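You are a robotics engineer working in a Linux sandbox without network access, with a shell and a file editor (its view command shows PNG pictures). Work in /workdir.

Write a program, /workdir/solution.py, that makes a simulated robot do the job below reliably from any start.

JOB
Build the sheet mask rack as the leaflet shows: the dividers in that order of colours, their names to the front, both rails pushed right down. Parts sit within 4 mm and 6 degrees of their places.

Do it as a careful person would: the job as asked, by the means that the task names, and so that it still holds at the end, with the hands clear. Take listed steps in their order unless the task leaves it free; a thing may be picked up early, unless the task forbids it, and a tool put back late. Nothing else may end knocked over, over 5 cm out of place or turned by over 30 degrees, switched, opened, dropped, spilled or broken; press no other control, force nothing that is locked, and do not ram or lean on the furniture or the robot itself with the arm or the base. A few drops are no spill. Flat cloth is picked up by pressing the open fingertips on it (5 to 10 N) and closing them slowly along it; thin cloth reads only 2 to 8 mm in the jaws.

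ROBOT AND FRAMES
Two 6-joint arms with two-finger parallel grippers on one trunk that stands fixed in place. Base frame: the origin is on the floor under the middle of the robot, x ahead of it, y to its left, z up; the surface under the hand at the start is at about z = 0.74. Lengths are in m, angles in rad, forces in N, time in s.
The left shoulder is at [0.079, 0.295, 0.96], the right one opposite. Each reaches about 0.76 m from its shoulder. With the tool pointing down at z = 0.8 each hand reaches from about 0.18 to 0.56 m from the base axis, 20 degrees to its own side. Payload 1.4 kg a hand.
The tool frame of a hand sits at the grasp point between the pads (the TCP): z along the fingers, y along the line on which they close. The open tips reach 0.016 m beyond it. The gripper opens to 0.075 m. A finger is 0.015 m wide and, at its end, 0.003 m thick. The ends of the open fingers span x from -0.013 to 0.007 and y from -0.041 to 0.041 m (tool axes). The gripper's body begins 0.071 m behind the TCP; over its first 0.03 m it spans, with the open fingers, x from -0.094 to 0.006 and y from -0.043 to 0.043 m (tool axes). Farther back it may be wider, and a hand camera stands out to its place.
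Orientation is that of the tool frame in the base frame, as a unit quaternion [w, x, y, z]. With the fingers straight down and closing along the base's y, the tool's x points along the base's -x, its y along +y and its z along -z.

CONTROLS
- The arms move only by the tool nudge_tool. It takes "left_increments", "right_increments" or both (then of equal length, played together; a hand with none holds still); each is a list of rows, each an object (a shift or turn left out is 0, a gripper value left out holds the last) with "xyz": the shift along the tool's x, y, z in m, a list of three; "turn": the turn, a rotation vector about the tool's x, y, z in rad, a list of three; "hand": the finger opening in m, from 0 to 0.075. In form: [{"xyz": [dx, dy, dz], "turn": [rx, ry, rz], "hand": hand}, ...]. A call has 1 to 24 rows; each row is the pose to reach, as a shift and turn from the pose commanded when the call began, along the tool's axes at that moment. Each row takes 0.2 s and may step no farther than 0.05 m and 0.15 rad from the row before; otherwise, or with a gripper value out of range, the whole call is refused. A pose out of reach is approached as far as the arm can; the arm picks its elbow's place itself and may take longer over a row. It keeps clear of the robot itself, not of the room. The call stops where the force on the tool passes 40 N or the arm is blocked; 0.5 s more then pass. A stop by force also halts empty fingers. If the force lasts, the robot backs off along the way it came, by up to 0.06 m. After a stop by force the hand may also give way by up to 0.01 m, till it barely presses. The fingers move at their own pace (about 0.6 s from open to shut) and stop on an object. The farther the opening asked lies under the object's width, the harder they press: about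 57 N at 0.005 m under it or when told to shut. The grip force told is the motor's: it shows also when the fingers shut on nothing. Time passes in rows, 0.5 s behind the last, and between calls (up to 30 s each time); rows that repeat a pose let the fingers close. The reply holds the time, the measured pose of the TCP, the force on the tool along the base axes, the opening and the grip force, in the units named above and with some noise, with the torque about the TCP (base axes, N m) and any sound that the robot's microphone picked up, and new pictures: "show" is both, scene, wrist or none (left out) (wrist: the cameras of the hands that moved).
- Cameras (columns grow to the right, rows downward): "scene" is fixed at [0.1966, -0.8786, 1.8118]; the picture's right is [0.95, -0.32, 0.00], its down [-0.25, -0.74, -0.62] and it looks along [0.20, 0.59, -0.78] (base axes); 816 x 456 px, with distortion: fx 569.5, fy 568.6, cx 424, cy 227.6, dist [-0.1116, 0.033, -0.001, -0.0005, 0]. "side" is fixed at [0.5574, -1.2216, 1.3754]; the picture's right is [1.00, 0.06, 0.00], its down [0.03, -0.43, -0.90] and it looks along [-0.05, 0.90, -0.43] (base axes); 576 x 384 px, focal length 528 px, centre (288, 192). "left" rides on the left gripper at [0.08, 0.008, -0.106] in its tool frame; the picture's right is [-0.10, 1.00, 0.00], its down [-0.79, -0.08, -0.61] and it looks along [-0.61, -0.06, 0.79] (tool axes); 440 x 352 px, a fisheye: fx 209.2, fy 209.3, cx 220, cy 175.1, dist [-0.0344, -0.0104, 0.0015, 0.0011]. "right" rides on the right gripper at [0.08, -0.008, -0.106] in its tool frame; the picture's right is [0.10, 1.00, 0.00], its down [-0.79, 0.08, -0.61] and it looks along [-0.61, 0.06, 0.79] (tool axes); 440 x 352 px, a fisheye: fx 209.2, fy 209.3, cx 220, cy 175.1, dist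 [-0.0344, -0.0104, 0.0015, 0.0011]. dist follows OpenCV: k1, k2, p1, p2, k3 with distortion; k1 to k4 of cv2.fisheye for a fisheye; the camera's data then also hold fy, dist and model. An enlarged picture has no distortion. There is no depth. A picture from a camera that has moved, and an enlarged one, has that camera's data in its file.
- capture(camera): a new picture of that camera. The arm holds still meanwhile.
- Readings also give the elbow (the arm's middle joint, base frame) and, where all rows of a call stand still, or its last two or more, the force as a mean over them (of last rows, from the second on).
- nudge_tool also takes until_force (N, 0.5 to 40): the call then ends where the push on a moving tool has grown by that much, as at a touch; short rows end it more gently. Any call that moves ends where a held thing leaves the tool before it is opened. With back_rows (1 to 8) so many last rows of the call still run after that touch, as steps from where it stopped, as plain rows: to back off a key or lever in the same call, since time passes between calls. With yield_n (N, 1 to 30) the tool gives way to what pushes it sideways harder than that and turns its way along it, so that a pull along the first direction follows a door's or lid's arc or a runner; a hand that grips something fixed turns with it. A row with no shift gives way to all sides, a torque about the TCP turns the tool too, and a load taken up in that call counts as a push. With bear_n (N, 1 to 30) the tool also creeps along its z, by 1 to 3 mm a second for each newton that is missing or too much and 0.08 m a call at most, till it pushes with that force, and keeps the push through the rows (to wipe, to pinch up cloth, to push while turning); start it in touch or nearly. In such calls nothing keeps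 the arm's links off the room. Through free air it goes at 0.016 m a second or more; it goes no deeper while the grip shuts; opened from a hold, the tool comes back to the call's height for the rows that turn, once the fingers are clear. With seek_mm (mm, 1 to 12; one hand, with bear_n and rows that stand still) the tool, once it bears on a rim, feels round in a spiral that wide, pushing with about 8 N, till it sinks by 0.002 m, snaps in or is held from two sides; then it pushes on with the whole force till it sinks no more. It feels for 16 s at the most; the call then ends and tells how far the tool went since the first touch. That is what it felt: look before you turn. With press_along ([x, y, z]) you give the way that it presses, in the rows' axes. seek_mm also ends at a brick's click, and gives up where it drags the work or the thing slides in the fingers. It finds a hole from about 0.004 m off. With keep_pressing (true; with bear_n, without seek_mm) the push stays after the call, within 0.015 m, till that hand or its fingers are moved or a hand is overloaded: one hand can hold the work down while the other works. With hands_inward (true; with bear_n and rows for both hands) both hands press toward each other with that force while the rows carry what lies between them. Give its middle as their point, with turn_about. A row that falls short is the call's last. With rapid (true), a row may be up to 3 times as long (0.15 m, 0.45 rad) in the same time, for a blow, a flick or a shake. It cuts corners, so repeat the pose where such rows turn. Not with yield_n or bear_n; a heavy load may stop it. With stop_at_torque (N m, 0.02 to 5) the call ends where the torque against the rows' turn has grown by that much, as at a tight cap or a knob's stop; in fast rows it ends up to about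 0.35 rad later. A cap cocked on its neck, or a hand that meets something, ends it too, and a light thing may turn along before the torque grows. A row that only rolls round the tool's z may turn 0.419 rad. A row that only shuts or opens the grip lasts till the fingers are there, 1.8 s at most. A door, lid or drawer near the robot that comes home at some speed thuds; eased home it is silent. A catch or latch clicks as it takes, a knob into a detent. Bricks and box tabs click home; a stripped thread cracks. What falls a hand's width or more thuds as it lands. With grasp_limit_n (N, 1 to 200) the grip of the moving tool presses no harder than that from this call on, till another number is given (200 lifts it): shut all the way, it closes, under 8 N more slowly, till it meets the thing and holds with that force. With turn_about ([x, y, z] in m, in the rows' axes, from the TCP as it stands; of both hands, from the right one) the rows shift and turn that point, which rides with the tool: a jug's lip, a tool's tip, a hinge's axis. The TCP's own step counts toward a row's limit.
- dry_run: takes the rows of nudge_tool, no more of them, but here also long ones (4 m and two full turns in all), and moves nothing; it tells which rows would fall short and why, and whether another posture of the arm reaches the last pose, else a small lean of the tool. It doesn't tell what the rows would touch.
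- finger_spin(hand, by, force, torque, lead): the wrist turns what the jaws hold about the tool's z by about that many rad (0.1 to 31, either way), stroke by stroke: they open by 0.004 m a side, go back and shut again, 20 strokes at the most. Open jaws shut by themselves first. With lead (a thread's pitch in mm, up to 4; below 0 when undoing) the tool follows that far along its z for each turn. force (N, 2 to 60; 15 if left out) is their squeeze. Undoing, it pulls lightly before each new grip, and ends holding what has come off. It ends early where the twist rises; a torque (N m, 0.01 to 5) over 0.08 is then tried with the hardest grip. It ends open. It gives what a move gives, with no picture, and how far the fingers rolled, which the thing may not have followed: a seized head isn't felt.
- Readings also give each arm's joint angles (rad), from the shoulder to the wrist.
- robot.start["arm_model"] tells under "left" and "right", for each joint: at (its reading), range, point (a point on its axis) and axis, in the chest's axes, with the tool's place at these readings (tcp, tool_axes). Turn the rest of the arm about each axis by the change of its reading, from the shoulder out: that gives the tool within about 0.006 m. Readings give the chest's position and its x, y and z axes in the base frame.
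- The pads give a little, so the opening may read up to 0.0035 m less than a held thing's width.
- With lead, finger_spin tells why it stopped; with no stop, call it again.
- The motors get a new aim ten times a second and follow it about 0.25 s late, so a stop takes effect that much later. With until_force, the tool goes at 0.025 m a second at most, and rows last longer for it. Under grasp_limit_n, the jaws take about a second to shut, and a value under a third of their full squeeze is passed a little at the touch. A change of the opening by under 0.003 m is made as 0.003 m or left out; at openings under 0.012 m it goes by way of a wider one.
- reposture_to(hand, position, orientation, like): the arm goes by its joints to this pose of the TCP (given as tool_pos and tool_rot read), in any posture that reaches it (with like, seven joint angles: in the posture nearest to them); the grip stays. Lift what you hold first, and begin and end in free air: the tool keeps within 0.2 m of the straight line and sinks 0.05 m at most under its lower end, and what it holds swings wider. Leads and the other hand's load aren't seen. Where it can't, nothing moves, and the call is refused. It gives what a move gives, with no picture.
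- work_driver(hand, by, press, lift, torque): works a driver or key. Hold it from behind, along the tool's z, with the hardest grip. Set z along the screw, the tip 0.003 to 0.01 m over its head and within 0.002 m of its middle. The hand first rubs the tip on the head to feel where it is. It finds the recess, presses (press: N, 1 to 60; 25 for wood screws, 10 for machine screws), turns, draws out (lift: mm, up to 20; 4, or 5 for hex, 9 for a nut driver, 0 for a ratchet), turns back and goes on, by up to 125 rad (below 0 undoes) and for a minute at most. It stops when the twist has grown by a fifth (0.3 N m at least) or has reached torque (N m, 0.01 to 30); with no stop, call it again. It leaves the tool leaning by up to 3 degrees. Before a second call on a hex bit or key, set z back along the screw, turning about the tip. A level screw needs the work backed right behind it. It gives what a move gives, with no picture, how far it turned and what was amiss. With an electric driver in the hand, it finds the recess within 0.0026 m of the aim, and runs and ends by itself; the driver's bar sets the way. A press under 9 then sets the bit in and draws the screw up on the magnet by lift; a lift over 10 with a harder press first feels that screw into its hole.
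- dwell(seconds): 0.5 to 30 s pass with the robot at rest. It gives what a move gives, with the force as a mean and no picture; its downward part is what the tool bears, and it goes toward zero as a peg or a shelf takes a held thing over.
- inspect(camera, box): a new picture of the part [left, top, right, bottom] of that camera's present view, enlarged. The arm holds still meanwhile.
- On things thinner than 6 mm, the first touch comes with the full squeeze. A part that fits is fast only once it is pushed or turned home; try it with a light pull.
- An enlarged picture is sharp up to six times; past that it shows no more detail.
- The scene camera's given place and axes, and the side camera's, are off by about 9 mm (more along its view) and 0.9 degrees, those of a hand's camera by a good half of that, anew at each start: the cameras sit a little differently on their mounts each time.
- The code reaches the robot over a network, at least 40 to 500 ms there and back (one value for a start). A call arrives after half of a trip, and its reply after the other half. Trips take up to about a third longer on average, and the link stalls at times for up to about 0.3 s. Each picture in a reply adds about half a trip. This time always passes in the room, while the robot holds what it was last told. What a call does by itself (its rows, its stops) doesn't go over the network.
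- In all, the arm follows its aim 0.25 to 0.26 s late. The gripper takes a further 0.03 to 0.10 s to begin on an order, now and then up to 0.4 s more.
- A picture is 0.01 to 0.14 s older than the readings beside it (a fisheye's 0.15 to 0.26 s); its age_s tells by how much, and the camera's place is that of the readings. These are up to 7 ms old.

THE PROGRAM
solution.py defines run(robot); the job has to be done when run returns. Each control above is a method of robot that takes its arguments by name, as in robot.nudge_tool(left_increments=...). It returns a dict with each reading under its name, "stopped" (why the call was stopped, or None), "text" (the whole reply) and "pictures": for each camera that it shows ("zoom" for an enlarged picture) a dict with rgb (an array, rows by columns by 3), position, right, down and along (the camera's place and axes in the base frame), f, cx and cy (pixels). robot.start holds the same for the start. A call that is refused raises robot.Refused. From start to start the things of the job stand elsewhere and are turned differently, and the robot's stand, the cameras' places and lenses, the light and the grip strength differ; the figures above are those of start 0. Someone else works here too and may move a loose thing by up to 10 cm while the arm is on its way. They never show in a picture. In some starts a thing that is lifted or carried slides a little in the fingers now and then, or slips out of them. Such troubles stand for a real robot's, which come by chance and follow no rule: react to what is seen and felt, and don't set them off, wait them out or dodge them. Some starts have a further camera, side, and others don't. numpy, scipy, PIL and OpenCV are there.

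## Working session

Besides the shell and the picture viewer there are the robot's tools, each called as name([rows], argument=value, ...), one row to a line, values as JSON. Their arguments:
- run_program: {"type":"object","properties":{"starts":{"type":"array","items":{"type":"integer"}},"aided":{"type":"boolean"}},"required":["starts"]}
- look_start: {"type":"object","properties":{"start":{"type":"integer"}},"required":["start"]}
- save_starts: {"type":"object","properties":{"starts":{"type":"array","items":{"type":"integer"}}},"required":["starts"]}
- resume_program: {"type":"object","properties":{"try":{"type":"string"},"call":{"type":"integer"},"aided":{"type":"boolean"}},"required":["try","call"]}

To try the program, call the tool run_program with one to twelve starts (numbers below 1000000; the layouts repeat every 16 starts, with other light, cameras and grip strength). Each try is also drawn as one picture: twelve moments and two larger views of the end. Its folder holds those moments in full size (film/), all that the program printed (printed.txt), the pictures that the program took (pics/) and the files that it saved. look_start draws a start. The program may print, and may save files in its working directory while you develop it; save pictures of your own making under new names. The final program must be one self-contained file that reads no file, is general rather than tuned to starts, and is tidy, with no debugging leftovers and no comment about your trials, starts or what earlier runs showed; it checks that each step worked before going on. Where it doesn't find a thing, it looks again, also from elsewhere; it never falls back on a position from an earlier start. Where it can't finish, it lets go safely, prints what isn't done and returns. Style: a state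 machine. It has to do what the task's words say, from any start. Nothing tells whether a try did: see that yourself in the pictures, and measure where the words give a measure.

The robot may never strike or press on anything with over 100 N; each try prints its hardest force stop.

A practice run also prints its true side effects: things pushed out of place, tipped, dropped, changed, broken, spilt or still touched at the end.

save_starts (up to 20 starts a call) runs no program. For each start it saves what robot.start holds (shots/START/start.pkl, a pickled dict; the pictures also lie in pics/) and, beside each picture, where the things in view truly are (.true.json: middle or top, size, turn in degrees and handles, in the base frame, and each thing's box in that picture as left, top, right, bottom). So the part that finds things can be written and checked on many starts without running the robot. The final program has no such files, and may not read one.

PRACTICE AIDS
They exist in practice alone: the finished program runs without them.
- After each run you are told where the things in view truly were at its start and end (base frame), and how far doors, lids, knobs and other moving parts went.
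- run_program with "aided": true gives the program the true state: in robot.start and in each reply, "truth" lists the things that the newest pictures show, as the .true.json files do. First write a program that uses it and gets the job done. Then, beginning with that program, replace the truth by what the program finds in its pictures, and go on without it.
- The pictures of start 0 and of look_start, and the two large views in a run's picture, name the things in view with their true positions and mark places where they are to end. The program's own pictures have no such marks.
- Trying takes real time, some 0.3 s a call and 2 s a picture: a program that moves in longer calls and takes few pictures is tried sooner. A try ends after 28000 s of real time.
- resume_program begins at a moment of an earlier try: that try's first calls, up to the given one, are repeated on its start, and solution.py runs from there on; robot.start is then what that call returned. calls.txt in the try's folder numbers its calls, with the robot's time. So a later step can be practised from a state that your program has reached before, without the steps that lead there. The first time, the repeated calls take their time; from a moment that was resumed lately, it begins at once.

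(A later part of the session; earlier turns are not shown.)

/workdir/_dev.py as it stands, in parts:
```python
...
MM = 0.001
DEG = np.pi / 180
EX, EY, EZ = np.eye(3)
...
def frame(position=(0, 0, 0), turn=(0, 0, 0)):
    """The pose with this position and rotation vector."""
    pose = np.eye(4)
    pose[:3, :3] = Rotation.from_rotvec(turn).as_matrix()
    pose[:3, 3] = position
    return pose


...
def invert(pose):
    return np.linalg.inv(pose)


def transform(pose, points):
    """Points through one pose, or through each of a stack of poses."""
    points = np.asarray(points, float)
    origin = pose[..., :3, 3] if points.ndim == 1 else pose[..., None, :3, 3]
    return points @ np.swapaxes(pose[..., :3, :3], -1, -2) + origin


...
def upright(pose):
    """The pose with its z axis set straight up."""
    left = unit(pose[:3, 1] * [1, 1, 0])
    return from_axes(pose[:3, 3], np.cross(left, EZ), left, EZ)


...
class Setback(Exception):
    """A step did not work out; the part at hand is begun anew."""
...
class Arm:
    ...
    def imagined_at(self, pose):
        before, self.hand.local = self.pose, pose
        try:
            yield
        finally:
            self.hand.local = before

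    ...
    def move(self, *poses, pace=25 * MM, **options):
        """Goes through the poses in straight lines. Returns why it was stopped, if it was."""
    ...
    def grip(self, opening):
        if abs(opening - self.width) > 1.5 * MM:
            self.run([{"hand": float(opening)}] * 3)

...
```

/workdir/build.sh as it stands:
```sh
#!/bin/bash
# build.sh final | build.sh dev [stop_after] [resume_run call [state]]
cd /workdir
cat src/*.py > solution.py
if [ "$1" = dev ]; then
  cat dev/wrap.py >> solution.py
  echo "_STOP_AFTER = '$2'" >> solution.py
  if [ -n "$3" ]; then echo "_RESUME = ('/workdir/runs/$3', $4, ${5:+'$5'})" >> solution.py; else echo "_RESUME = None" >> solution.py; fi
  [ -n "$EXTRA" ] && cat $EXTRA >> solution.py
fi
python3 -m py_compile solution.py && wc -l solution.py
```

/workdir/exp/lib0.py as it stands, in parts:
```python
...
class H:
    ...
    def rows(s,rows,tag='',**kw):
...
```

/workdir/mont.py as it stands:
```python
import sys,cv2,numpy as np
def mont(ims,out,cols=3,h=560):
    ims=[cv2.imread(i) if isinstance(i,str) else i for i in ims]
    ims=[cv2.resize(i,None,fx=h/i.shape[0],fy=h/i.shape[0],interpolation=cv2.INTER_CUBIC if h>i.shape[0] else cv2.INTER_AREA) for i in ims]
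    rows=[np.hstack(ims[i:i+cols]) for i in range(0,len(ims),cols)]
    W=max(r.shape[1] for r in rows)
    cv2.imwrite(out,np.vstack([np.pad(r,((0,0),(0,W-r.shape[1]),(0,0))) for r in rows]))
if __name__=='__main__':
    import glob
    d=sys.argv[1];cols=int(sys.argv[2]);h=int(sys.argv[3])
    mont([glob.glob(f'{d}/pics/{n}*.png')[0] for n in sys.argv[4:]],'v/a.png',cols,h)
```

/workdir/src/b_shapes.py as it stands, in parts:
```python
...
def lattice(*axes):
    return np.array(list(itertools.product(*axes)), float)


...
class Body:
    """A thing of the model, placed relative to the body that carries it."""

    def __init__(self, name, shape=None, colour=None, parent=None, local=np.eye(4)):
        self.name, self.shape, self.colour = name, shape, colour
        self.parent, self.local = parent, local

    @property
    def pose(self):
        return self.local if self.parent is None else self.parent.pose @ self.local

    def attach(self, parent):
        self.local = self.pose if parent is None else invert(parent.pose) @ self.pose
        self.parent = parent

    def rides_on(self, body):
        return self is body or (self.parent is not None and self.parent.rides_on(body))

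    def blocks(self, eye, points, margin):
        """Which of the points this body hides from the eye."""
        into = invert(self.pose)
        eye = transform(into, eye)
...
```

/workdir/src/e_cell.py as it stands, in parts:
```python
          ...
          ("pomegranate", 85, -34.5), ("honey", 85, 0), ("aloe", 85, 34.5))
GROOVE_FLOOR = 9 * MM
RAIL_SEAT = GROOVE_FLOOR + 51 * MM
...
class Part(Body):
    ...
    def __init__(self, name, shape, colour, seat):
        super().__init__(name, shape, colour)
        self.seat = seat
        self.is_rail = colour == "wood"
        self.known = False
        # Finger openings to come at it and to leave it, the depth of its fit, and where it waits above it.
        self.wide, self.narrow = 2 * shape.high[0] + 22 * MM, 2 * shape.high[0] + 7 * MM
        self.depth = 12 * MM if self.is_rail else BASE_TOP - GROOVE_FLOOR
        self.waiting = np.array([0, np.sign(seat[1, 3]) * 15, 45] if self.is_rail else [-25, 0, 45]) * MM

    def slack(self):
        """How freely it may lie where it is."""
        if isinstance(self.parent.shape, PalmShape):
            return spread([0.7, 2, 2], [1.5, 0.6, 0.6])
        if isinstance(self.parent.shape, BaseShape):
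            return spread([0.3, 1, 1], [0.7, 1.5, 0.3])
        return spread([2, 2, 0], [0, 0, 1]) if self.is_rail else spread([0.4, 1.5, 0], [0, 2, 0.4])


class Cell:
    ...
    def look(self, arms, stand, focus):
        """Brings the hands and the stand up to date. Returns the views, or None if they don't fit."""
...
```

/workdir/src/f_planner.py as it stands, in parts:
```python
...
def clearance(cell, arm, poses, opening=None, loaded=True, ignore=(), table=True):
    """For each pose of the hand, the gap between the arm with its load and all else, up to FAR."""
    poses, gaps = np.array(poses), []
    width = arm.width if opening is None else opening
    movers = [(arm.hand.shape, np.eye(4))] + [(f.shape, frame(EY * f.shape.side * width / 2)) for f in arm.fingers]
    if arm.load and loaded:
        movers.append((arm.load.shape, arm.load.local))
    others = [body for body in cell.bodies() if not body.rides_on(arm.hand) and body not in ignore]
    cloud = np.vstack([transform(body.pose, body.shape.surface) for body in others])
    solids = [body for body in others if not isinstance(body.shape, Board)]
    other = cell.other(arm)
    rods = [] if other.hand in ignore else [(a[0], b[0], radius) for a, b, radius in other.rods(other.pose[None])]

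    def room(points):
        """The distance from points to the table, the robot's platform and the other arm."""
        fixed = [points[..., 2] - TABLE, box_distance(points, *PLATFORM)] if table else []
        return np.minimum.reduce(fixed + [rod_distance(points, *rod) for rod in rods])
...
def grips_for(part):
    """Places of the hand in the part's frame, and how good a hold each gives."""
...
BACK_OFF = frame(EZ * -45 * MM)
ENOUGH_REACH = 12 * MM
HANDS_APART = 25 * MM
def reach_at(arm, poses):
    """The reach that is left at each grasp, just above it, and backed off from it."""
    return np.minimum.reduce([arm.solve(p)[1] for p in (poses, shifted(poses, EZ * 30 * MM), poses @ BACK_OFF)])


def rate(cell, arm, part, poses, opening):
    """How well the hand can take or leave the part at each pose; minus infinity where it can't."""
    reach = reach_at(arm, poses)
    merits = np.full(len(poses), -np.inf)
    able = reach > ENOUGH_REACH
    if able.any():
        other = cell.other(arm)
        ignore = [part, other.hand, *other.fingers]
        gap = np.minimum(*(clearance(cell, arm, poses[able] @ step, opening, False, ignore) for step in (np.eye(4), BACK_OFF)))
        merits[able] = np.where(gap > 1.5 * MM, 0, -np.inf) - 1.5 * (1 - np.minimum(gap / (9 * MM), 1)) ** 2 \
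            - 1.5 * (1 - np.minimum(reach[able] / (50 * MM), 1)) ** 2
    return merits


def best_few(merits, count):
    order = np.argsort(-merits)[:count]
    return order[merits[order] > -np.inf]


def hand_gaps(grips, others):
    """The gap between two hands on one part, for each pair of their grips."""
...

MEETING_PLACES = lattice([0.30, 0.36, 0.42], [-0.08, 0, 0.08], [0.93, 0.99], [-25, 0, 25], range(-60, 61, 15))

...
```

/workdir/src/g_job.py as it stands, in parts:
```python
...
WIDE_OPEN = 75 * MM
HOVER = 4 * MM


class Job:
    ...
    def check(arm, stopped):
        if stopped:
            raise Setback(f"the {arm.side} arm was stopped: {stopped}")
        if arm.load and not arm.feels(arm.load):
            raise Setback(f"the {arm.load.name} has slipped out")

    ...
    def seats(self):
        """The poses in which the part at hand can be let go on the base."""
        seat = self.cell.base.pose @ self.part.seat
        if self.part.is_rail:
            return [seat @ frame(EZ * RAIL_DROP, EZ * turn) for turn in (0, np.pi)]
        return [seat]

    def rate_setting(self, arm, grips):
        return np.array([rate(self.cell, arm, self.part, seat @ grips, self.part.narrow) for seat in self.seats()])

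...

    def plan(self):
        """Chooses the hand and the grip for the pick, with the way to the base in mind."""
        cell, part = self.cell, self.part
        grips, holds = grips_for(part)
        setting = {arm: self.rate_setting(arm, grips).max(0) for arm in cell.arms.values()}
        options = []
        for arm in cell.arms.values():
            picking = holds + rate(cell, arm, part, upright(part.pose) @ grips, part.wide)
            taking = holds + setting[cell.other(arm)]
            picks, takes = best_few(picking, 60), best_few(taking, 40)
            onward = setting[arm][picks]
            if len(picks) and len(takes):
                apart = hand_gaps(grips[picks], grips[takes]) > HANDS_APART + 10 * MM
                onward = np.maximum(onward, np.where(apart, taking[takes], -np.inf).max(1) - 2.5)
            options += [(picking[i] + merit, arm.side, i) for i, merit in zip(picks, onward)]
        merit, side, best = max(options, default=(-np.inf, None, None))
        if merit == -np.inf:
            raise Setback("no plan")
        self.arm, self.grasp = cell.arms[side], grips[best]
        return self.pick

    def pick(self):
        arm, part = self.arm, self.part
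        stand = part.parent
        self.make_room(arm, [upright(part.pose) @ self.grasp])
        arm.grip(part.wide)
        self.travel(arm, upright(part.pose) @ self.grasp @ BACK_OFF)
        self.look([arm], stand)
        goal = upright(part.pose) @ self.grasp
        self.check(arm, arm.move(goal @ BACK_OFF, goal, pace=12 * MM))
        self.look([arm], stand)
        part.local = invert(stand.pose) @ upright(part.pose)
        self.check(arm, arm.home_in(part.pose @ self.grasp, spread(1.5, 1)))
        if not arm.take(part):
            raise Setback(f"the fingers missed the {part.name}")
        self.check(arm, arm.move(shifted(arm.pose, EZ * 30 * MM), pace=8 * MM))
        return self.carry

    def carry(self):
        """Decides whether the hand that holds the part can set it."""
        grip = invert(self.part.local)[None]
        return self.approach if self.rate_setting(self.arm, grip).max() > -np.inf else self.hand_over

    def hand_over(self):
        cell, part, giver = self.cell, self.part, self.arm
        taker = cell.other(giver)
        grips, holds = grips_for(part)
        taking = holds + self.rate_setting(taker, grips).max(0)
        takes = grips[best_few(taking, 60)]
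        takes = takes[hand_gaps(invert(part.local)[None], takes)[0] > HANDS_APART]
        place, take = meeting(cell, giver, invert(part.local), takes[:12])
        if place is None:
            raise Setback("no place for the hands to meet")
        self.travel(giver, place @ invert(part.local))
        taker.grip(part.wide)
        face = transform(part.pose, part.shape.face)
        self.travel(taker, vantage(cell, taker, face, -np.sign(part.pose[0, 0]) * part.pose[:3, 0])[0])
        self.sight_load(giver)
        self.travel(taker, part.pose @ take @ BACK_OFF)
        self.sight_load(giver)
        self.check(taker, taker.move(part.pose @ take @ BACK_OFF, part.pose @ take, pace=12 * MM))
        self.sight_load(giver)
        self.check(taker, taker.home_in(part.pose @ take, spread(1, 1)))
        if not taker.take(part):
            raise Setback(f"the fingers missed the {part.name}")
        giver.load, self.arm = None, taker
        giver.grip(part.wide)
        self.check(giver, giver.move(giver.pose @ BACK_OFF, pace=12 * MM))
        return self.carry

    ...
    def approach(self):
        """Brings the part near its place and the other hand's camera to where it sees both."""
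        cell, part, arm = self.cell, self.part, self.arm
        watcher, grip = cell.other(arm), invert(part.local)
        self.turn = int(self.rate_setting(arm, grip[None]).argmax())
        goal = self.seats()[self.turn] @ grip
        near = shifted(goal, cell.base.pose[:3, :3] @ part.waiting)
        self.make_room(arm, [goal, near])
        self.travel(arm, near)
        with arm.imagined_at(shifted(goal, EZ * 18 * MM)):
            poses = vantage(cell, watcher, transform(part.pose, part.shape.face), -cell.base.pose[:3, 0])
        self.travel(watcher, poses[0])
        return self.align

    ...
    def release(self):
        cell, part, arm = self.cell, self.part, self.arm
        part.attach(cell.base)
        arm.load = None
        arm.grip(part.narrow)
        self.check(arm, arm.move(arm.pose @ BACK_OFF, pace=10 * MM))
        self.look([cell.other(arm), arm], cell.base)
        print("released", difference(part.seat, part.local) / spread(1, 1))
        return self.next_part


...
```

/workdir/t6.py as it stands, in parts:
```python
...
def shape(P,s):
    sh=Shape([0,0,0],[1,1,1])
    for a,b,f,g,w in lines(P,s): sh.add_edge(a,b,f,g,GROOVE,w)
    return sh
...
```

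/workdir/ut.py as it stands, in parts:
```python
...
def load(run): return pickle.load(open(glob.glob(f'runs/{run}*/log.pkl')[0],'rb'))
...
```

```bash
cd /workdir && python3 - <<'E'
p='src/f_planner.py'; s=open(p).read()
s=s.replace("cloud = np.vstack([transform(body.pose, body.shape.surface) for body in others])","cloud = np.vstack([transform(body.rest_pose, body.shape.surface) for body in others])")
s=s.replace('''def rate(cell, arm, part, poses, opening):''','''def rate(cell, arm, part, poses, opening, leeway=0.0):''')
s=s.replace("able = reach > ENOUGH_REACH\n","able = reach > ENOUGH_REACH - 2.5 * leeway\n")
s=s.replace("np.where(gap > 1.5 * MM, 0, -np.inf)","np.where(gap > 1 * MM - leeway, 0, -np.inf)")
a=s.index('MEETING_PLACES =')
s=s[:a]+'''MEETING_PLACES = lattice([0.33, 0.40, 0.47], [-0.08, 0, 0.08], [0.93, 0.99], [-20, 0, 20], [-40, -20, 0], range(-45, 46, 15))
MEETING_POSES = np.array([frame(place[:3], EZ * place[3] * DEG) @ frame(turn=EY * place[4] * DEG)
                          @ frame(turn=EX * place[5] * DEG) for place in MEETING_PLACES])


def meeting(cell, part, giver, grip, take):
    """A pose of the part in which both hands can hold it with these grips, if there is one."""
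    taker = cell.other(giver)
    reach = np.minimum(reach_at(giver, MEETING_POSES @ grip), reach_at(taker, MEETING_POSES @ take))
    merits = np.minimum(reach, 60 * MM) / (15 * MM) - np.abs(MEETING_PLACES[:, 3:]).sum(1) / 60
    for pose in MEETING_POSES[best_few(np.where(reach > 18 * MM, merits, -np.inf), 12)]:
        gaps = []
        for arm, own, other in ((taker, take, grip), (giver, grip, take)):
            with cell.other(arm).imagined_at(pose @ other):
                gaps.append(clearance(cell, arm, [pose @ own, pose @ own @ BACK_OFF], part.wide, False, [part]))
        if np.min(gaps) > HANDS_APART:
            return pose
    return None
'''
open(p,'w').write(s)

p='src/b_shapes.py'; s=open(p).read()
s=s.replace('''    def attach(self, parent):''','''    @property
    def rest_pose(self):
        """The pose that counts for keeping clear of it."""
        return self.pose

    def attach(self, parent):''')
open(p,'w').write(s)

p='src/e_cell.py'; s=open(p).read()
s=s.replace('''    def slack(self):''','''    @property
    def rest_pose(self):
        """Plates sway freely in their slots, so they count as upright."""
        standing = isinstance(self.parent.shape, (BaseShape, TrayShape))
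        return upright(self.pose) if standing else self.pose

    def slack(self):''')
s=s.replace("2 * shape.high[0] + 7 * MM","2 * shape.high[0] + 5 * MM").replace("GROOVE_FLOOR = 9 * MM","GROOVE_FLOOR = 7.5 * MM")
open(p,'w').write(s)

p='src/g_job.py'; s=open(p).read()
a=s.index('    def plan(self):'); b=s.index('    def pick(self):')
s=s[:a]+'''    def plan(self):
        """Chooses the hand and the grip for the pick, with the way to the base in mind."""
        cell, part = self.cell, self.part
        grips, holds = grips_for(part)
        setting = {arm: self.rate_setting(arm, grips).max(0) for arm in cell.arms.values()}
        options = []
        for arm in cell.arms.values():
            picking = holds + rate(cell, arm, part, part.rest_pose @ grips, part.wide)
            taking = holds + setting[cell.other(arm)]
            picks, takes = best_few(picking, 60), best_few(taking, 40)
            options += [(picking[i] + holds[i] + setting[arm][i], arm, i, None) for i in picks]
            if len(picks) and len(takes):
                apart = np.argwhere(hand_gaps(grips[picks], grips[takes]) > HANDS_APART + 10 * MM)
                options += [(picking[picks[i]] + taking[takes[j]] - 2, arm, picks[i], takes[j]) for i, j in apart]
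        for i in best_few(np.array([option[0] for option in options]), 25):
            _, self.arm, pick, take = options[i]
            self.grasp = grips[pick]
            if take is None or meeting(cell, part, self.arm, self.grasp, grips[take]) is not None:
                return self.pick
        raise Setback("no plan")

'''+s[b:]
s=s.replace("upright(part.pose)","part.rest_pose")
s=s.replace('''    def rate_setting(self, arm, grips):
        return np.array([rate(self.cell, arm, self.part, seat @ grips, self.part.narrow) for seat in self.seats()])''','''    def rate_setting(self, arm, grips, leeway=0.0):
        part = self.part
        return np.array([rate(self.cell, arm, part, seat @ grips, part.narrow, leeway) for seat in self.seats()])''')
s=s.replace("self.rate_setting(self.arm, grip).max()","self.rate_setting(self.arm, grip, LEEWAY).max()")
s=s.replace("self.rate_setting(arm, grip[None]).argmax()","self.rate_setting(arm, grip[None], LEEWAY).argmax()")
s=s.replace('''        takes = takes[hand_gaps(invert(part.local)[None], takes)[0] > HANDS_APART]
        place, take = meeting(cell, giver, invert(part.local), takes[:12])
        if place is None:
            raise Setback("no place for the hands to meet")
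''','''        for take in takes[hand_gaps(invert(part.local)[None], takes)[0] > HANDS_APART][:25]:
            place = meeting(cell, part, giver, invert(part.local), take)
            if place is not None:
                break
        else:
            raise Setback("the hands find no place to meet")
''')
s=s.replace("HOVER = 4 * MM\n","HOVER = 4 * MM\nLEEWAY = 3 * MM\n")
s=s.replace('''        self.check(arm, arm.move(arm.pose @ BACK_OFF, pace=10 * MM))
        self.look(''','''        self.check(arm, arm.move(arm.pose @ BACK_OFF, pace=10 * MM))
        arm.grip(part.wide)
        self.look(''')
open(p,'w').write(s)
E
time python3 dry.py 0 1 2>&1 | grep -v "^inserted\|^released\|NEXT_PART\|ALIGN\|INSERT\|RELEASE\|PLAN\|CARRY"
```

```text
=== start 0
  0 t0 cpu1 SURVEY   
  2 t6 cpu1 PICK back plate right y+0 z86 h+1 l-0
  9 t21 cpu1 APPROACH back plate right y+0 z86 h+1 l+0
 18 t43 cpu3 PICK olive divider left y+30 z56 h-1 l-45
 27 t68 cpu5 HAND_OVER olive divider left y+30 z56 h-1 l-45
 37 t92 cpu7 APPROACH olive divider right y-45 z76 h+1 l-30
 45 t110 cpu8 PICK cucumber divider right y+0 z76 h-1 l-0
 53 t132 cpu9 APPROACH cucumber divider right y-0 z76 h-1 l+0
 64 t162 cpu11 PICK blueberry divider right y-30 z66 h-1 l+30
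 72 t183 cpu13 APPROACH blueberry divider right y-30 z66 h-1 l+30
 80 t206 cpu15 PICK pomegranate divider right y-30 z66 h+1 l-15
 87 t225 cpu15 APPROACH pomegranate divider right y-30 z66 h+1 l-15
 97 t255 cpu16 PICK honey divider left y+0 z66 h+1 l+30
103 t269 cpu17 APPROACH honey divider left y+0 z66 h+1 l+30
113 t295 cpu19 PICK aloe divider right y+30 z66 h-1 l-15
119 t309 cpu20 APPROACH aloe divider right y+30 z66 h-1 l-15
130 t340 cpu23 PICK left rail right y-44 z28 h-1 l+20
138 t360 cpu24 APPROACH left rail right y-44 z28 h-1 l+20
plan: no plan
=== start 1
  0 t0 cpu25 SURVEY   
  3 t10 cpu26 PICK back plate right y+0 z86 h-1 l-0
 10 t24 cpu26 APPROACH back plate right y-0 z86 h-1 l+0
 19 t48 cpu29 PICK olive divider left y+45 z56 h+1 l+15
 27 t66 cpu29 HAND_OVER olive divider left y+45 z56 h+1 l+15
 37 t93 cpu32 APPROACH olive divider right y-45 z76 h+1 l-45
 44 t108 cpu33 PICK cucumber divider right y+0 z76 h-1 l-15
 51 t127 cpu34 APPROACH cucumber divider right y+0 z76 h-1 l-15
 62 t159 cpu36 PICK blueberry divider right y-30 z56 h+1 l-45
 71 t183 cpu37 APPROACH blueberry divider right y-30 z56 h+1 l-45
 80 t208 cpu38 PICK pomegranate divider right y-30 z66 h+1 l-15
 86 t222 cpu39 APPROACH pomegranate divider right y-30 z66 h+1 l-15
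 97 t252 cpu40 PICK honey divider left y+0 z66 h+1 l+30
103 t267 cpu41 APPROACH honey divider left y+0 z66 h+1 l+30
113 t293 cpu43 PICK aloe divider right y+30 z66 h-1 l-15
119 t308 cpu43 APPROACH aloe divider right y+30 z66 h-1 l-15
130 t341 cpu46 PICK left rail right y-44 z28 h-1 l+20
138 t360 cpu46 APPROACH left rail right y-44 z28 h-1 l+20
plan: no plan
real	0m47.927s
user	0m47.692s
sys	0m0.352s
```

```bash
cd /workdir && ./build.sh dev aloe
```

```text
1602 solution.py
```

run_program(starts=[0], aided=true)

```text
start 0: the program ran to its end; ended at 281 s after 177 calls; force stops 0; side effects: file blueberry is still touched; picture: runs/010_start0/film.png
truly, at the start (base frame, m): grooved base middle [0.45, -0.15, 0.751], turned -90.0 degrees; back plate middle [0.546, -0.382, 0.811], turned -90.0 degrees; olive divider middle [0.491, 0.122, 0.801], turned -90.0 degrees; cucumber divider middle [0.496, -0.382, 0.801], turned -90.0 degrees; blueberry divider middle [0.446, 0.122, 0.801], turned -90.0 degrees; pomegranate divider middle [0.408, -0.381, 0.795], turned -90.0 degrees; honey divider middle [0.538, 0.122, 0.795], turned -90.0 degrees; aloe divider middle [0.453, -0.382, 0.795], turned -90.0 degrees; notched rail middle [0.341, 0.122, 0.755], turned 0.0 degrees; notched rail middle [0.346, -0.381, 0.755], turned 0.0 degrees; left file tray middle [0.433, 0.122, 0.75], turned -90.0 degrees; right file tray middle [0.438, -0.381, 0.75], turned -90.0 degrees
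truly, at the end (base frame, m): grooved base middle [0.45, -0.15, 0.751], turned -90.0 degrees; back plate middle [0.534, -0.15, 0.814], turned -90.0 degrees; olive divider middle [0.506, -0.151, 0.804], turned -90.0 degrees; cucumber divider middle [0.478, -0.151, 0.804], turned -90.0 degrees; blueberry divider middle [0.449, -0.15, 0.817], turned -90.0 degrees; pomegranate divider middle [0.408, -0.381, 0.795], turned -90.0 degrees; honey divider middle [0.538, 0.122, 0.795], turned -90.0 degrees; aloe divider middle [0.453, -0.382, 0.795], turned -90.0 degrees; notched rail middle [0.341, 0.122, 0.755], turned 0.0 degrees; notched rail middle [0.346, -0.381, 0.755], turned 0.0 degrees; right file tray middle [0.438, -0.381, 0.75], turned -90.0 degrees; left file tray middle [0.433, 0.122, 0.75], turned -90.0 degrees; rack leaflet middle [0.756, -0.131, 0.873], turned -78.0 degrees
6 h-1 l-0
130 t214 cpu29 ALIGN cucumber divider right y-0 z76 h-1 l-0
      132 look ok base 0.9/0.1 Rhand 2.3/0.4 Lhand 1.1/0.3 load 1.8/0.4 [l 355 0.98] (102 0.92) [r 546 0.95] (67 0.95) off [-24.91  -1.61  43.46  -0.19   0.41  -0.19]
      138 look ok base 0.7/0.0 Rhand 2.2/0.2 Lhand 0.8/0.3 load 1.3/0.3 [l 384 0.97] (94 0.93) [r 530 0.87] (64 0.82) off [-0.97  0.43 18.54  0.26  0.2   0.27]
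      144 look ok base 0.1/0.0 Rhand 0.6/0.2 Lhand 0.4/0.1 load 0.4/0.2 [l 398 0.97] (94 0.92) [r 530 0.90] (64 0.86) off [ 0.23 -0.19 18.57  0.01  0.17 -0.1 ]
144 t225 cpu32 INSERT cucumber divider right y-0 z76 h-1 l-0
      147 look ok base 0.3/0.0 Rhand 0.6/0.1 Lhand 0.3/0.1 load 0.6/0.2 [l 397 0.98] (64 0.93) [r 506 0.87] (40 0.94) off [-0.27 -0.09 -0.05  0.2   0.16  0.1 ]
inserted None [-0.27 -0.09 -0.05  0.2   0.16  0.1 ]
147 t229 cpu32 RELEASE cucumber divider right y-1 z76 h-1 l-1
      152 look ok base 0.4/0.1 Rhand 0.7/0.3 Lhand 0.5/0.2 [l 500 0.97] [r 598 0.87] off [-0.36 -0.2  -0.8   0.19  1.09  0.23]
released [-0.36 -0.2  -0.8   0.19  1.09  0.23]
152 t235 cpu33 NEXT_PART cucumber divider right 
152 t235 cpu33 PLAN blueberry divider right 
152 t235 cpu34 PICK blueberry divider right y-30 z66 h-1 l+30
      157 look ok Ltray 1.9/0.1 Rhand 4.9/0.9 [r 409 0.88]
      159 look ok Ltray 0.8/0.1 Rhand 1.1/0.2 [r 303 0.87]
162 t257 cpu35 CARRY blueberry divider right y-30 z65 h-1 l+30
162 t257 cpu35 APPROACH blueberry divider right y-30 z65 h-1 l+30
166 t272 cpu36 ALIGN blueberry divider right y-30 z65 h-1 l+30
      168 look ok base 0.3/0.1 Rhand 2.2/0.6 Lhand 0.5/0.4 load 1.5/1.0 [l 302 0.95] (113 0.97) [r 521 0.95] (70 0.84) off [-24.15  -0.72  44.18   0.71   0.57  -0.04]
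      174 look ok base 0.3/0.0 Rhand 1.5/0.1 Lhand 0.6/0.3 load 0.6/0.3 [l 349 0.95] (101 0.96) [r 504 0.90] (70 0.91) off [-0.49  0.03 18.77  0.13 -0.13  0.13]
174 t278 cpu37 INSERT blueberry divider right y-29 z67 h-1 l+29
   call 175 nudge_tool STOP stopped in row 6 (right hand): the force on the tool changed by as much as was asked; the commanded pose now lies on the row's line, as far along as the tool got  
      177 look ok base 0.6/0.0 Rhand 0.9/0.2 Lhand 0.7/0.5 load 1.0/0.3 [l 344 0.93] (70 0.91) [r 481 0.87] (46 0.84) off [-0.18  0.69 11.47  0.79 -0.42  0.4 ]
inserted stopped in row 6 (right hand): the force on the tool changed by as much as was asked; the commanded pose now lies on the row's line, as far along as the tool got [-0.18  0.69 11.47  0.79 -0.42  0.4 ]
insert: not in
```

```bash
cd /workdir && sed -n 28,75p runs/010_start0/printed.txt | cut -c1-200; cat > forces.py <<'E'
import pickle,sys,glob,numpy as np
L=pickle.load(open(glob.glob(f'runs/{sys.argv[1]}*')[0]+'/log.pkl','rb'))
for n in range(int(sys.argv[2]),int(sys.argv[3])+1):
    if n not in L['calls']: continue
    name,kw,r=L['calls'][n]
    if name!='nudge_tool': continue
    s='left' if 'left_increments' in kw else 'right';rows=kw[s+'_increments']
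    print(n,s[0],'t',r['t'],len(rows),'rows last',np.round(np.array(rows[-1].get('xyz',[0,0,0]))*1e3,1),np.round(np.degrees(rows[-1].get('turn',[0,0,0])),1),rows[-1].get('hand',''),{k:v for k,v in kw.items() if 'incre' not in k},'p',r[s+'_tool_pos'],'F',r[s+'_force'],'T',r[s+'_wrist_torque'],'w',r[s+'_grip_width'],'STOP' if r['stopped'] else '')
E
python3 forces.py 010 139 146;python3 forces.py 010 169 176
```

```text
 53 t72 cpu15 NEXT_PART back plate right 
 53 t72 cpu15 PLAN olive divider right 
 53 t72 cpu16 PICK olive divider left y+30 z56 h-1 l-45
      58 look ok Ltray 1.4/0.1 Lhand 2.7/0.4 [l 607 0.97]
      60 look ok Ltray 1.0/0.1 Lhand 1.5/0.4 [l 486 0.97]
 63 t96 cpu18 CARRY olive divider left y+30 z56 h-1 l-45
 63 t96 cpu18 HAND_OVER olive divider left y+30 z56 h-1 l-45
      68 look_at_load ok Lhand 6.1/0.6 load 0.3/0.8 (120 0.92)
      71 look_at_load ok Lhand 4.5/0.3 load 0.3/0.7 (74 0.94)
      73 look_at_load ok Lhand 1.7/0.4 load 0.3/0.5 (82 0.87)
 78 t128 cpu21 CARRY olive divider right y-45 z77 h+1 l-30
 78 t128 cpu21 APPROACH olive divider right y-45 z77 h+1 l-30
 80 t136 cpu21 ALIGN olive divider right y-45 z77 h+1 l-30
      82 look ok base 0.4/0.1 Rhand 2.5/0.9 Lhand 0.5/0.5 load 1.7/0.5 [l 317 0.97] (99 0.94) [r 555 0.93] (94 0.93) off [-25.59  -3.48  41.54  -0.8    0.43  -0.39]
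      88 look ok base 0.3/0.0 Rhand 1.9/0.4 Lhand 0.3/0.0 load 0.4/0.2 [l 365 0.97] (94 0.94) [r 554 0.91] (93 0.92) off [-0.69 -1.22 18.88  0.03 -0.15 -0.28]
      94 look ok base 0.2/0.0 Rhand 0.7/0.1 Lhand 0.4/0.1 load 0.5/0.1 [l 362 0.98] (94 0.94) [r 542 0.92] (93 0.88) off [-0.9  -0.08 19.39 -0.1   0.23 -0.23]
      100 look ok base 0.2/0.0 Rhand 1.2/0.1 Lhand 0.2/0.0 load 0.1/0.1 [l 361 0.97] (94 0.95) [r 543 0.92] (93 0.87) off [-0.95  0.7  18.36 -0.12 -0.19  0.12]
      106 look ok base 0.4/0.0 Rhand 0.6/0.1 Lhand 0.4/0.1 load 0.4/0.2 [l 382 0.97] (93 0.92) [r 566 0.92] (93 0.90) off [ 0.22 -0.51 19.26 -0.08  0.33 -0.19]
106 t157 cpu24 INSERT olive divider right y-44 z79 h+1 l-30
      109 look ok base 0.1/0.0 Rhand 1.2/0.2 Lhand 0.2/0.1 load 0.5/0.2 [l 384 0.98] (72 0.94) [r 563 0.92] (64 0.87) off [ 0.82 -0.4  -0.54  0.05 -0.13 -0.29]
inserted None [ 0.82 -0.4  -0.54  0.05 -0.13 -0.29]
109 t160 cpu25 RELEASE olive divider right y-44 z78 h+1 l-30
      114 look ok base 0.5/0.1 Rhand 2.5/0.3 Lhand 0.4/0.2 [l 478 0.97] [r 636 0.94] off [ 0.75 -0.7  -1.1  -0.23  0.24 -0.12]
released [ 0.75 -0.7  -1.1  -0.23  0.24 -0.12]
114 t166 cpu25 NEXT_PART olive divider right 
114 t166 cpu25 PLAN cucumber divider right 
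114 t166 cpu26 PICK cucumber divider right y+0 z76 h-1 l-0
      119 look ok Rtray 1.7/0.2 Rhand 0.9/0.8 [r 540 0.95]
      121 look ok Rtray 0.5/0.1 Rhand 0.6/0.2 [r 413 0.94]
124 t190 cpu27 CARRY cucumber divider right y-0 z76 h-1 l-0
124 t190 cpu27 APPROACH cucumber divider right y-0 z76 h-1 l-0
130 t214 cpu29 ALIGN cucumber divider right y-0 z76 h-1 l-0
      132 look ok base 0.9/0.1 Rhand 2.3/0.4 Lhand 1.1/0.3 load 1.8/0.4 [l 355 0.98] (102 0.92) [r 546 0.95] (67 0.95) off [-24.91  -1.61  43.46  -0.19   0.41  -0.19]
      138 look ok base 0.7/0.0 Rhand 2.2/0.2 Lhand 0.8/0.3 load 1.3/0.3 [l 384 0.97] (94 0.93) [r 530 0.87] (64 0.82) off [-0.97  0.43 18.54  0.26  0.2   0.27]
      144 look ok base 0.1/0.0 Rhand 0.6/0.2 Lhand 0.4/0.1 load 0.4/0.2 [l 398 0.97] (94 0.92) [r 530 0.90] (64 0.86) off [ 0.23 -0.19 18.57  0.01  0.17 -0.1 ]
144 t225 cpu32 INSERT cucumber divider right y-0 z76 h-1 l-0
      147 look ok base 0.3/0.0 Rhand 0.6/0.1 Lhand 0.3/0.1 load 0.6/0.2 [l 397 0.98] (64 0.93) [r 506 0.87] (40 0.94) off [-0.27 -0.09 -0.05  0.2   0.16  0.1 ]
inserted None [-0.27 -0.09 -0.05  0.2   0.16  0.1 ]
147 t229 cpu32 RELEASE cucumber divider right y-1 z76 h-1 l-1
      152 look ok base 0.4/0.1 Rhand 0.7/0.3 Lhand 0.5/0.2 [l 500 0.97] [r 598 0.87] off [-0.36 -0.2  -0.8   0.19  1.09  0.23]
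released [-0.36 -0.2  -0.8   0.19  1.09  0.23]
152 t235 cpu33 NEXT_PART cucumber divider right 
152 t235 cpu33 PLAN blueberry divider right 
152 t235 cpu34 PICK blueberry divider right y-30 z66 h-1 l+30
      157 look ok Ltray 1.9/0.1 Rhand 4.9/0.9 [r 409 0.88]
      159 look ok Ltray 0.8/0.1 Rhand 1.1/0.2 [r 303 0.87]
162 t257 cpu35 CARRY blueberry divider right y-30 z65 h-1 l+30
162 t257 cpu35 APPROACH blueberry divider right y-30 z65 h-1 l+30
139 r t 222.3 2 rows last [ 0.1 -0.7 -1. ] [0.2 0.3 0.3]  {} p [0.479, -0.1467, 0.8445] F [3.9, 1.1, -1.1] T [-0.02, 0.03, 0.0] w 0.0037 
140 r t 223.4 2 rows last [ 0.8 -0.7 -0.1] [-0.   0.3  0.4]  {} p [0.4806, -0.1475, 0.8463] F [-2.5, -0.8, -0.8] T [0.01, -0.01, -0.01] w 0.0037 
141 r t 224.4 2 rows last [-0.1  0.9  1.7] [ 0.2 -0.1  0. ]  {} p [0.4797, -0.1479, 0.843] F [0.8, 1.0, -1.0] T [0.03, 0.02, 0.0] w 0.0037 
142 r t 225.4 2 rows last [-0.4 -0.1 -1.6] [-0.   0.  -0.3]  {} p [0.4799, -0.1474, 0.8442] F [0.6, 0.7, -2.0] T [0.03, -0.06, 0.01] w 0.0037 
145 r t 228.8 9 rows last [-0.9  0.7 22.6] [-0. -0. -0.]  {'until_force': 10} p [0.4798, -0.1474, 0.8245] F [-0.4, -0.2, -0.4] T [0.03, 0.0, 0.0] w 0.0037 
169 r t 274.4 4 rows last [ 10.2 -23.   22.3] [ 0.5  0.7 -0.3]  {} p [0.4486, -0.1747, 0.8304] F [-1.9, -0.2, -0.1] T [0.0, 0.03, 0.04] w 0.0034 
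170 r t 275.4 2 rows last [ 0.4 -1.3  0.2] [0.4 0.1 0. ]  {} p [0.4507, -0.175, 0.8303] F [0.0, 0.3, -0.6] T [-0.04, -0.03, -0.07] w 0.0034 
171 r t 276.5 2 rows last [0.  0.8 0.3] [ 0.2 -0.2  0.2]  {} p [0.4495, -0.1763, 0.8287] F [1.2, -0.2, -0.4] T [-0.07, 0.01, -0.01] w 0.0034 
172 r t 277.5 2 rows last [-1.8 -0.4 -0.5] [ 0.1 -0.  -0.1]  {} p [0.4498, -0.1742, 0.8303] F [1.2, 0.6, -1.6] T [-0.04, 0.0, 0.02] w 0.0034 
175 r t 280.4 9 rows last [10.3  0.9 20.3] [-0.  0.  0.]  {'until_force': 10} p [0.4503, -0.174, 0.8215] F [-2.6, -2.3, 0.7] T [0.17, 0.01, 0.04] w 0.0034 STOP
```

```bash
cd /workdir && python3 rp.py 010 174 177
```

```text
174 cell.look True
177 cell.look True
```

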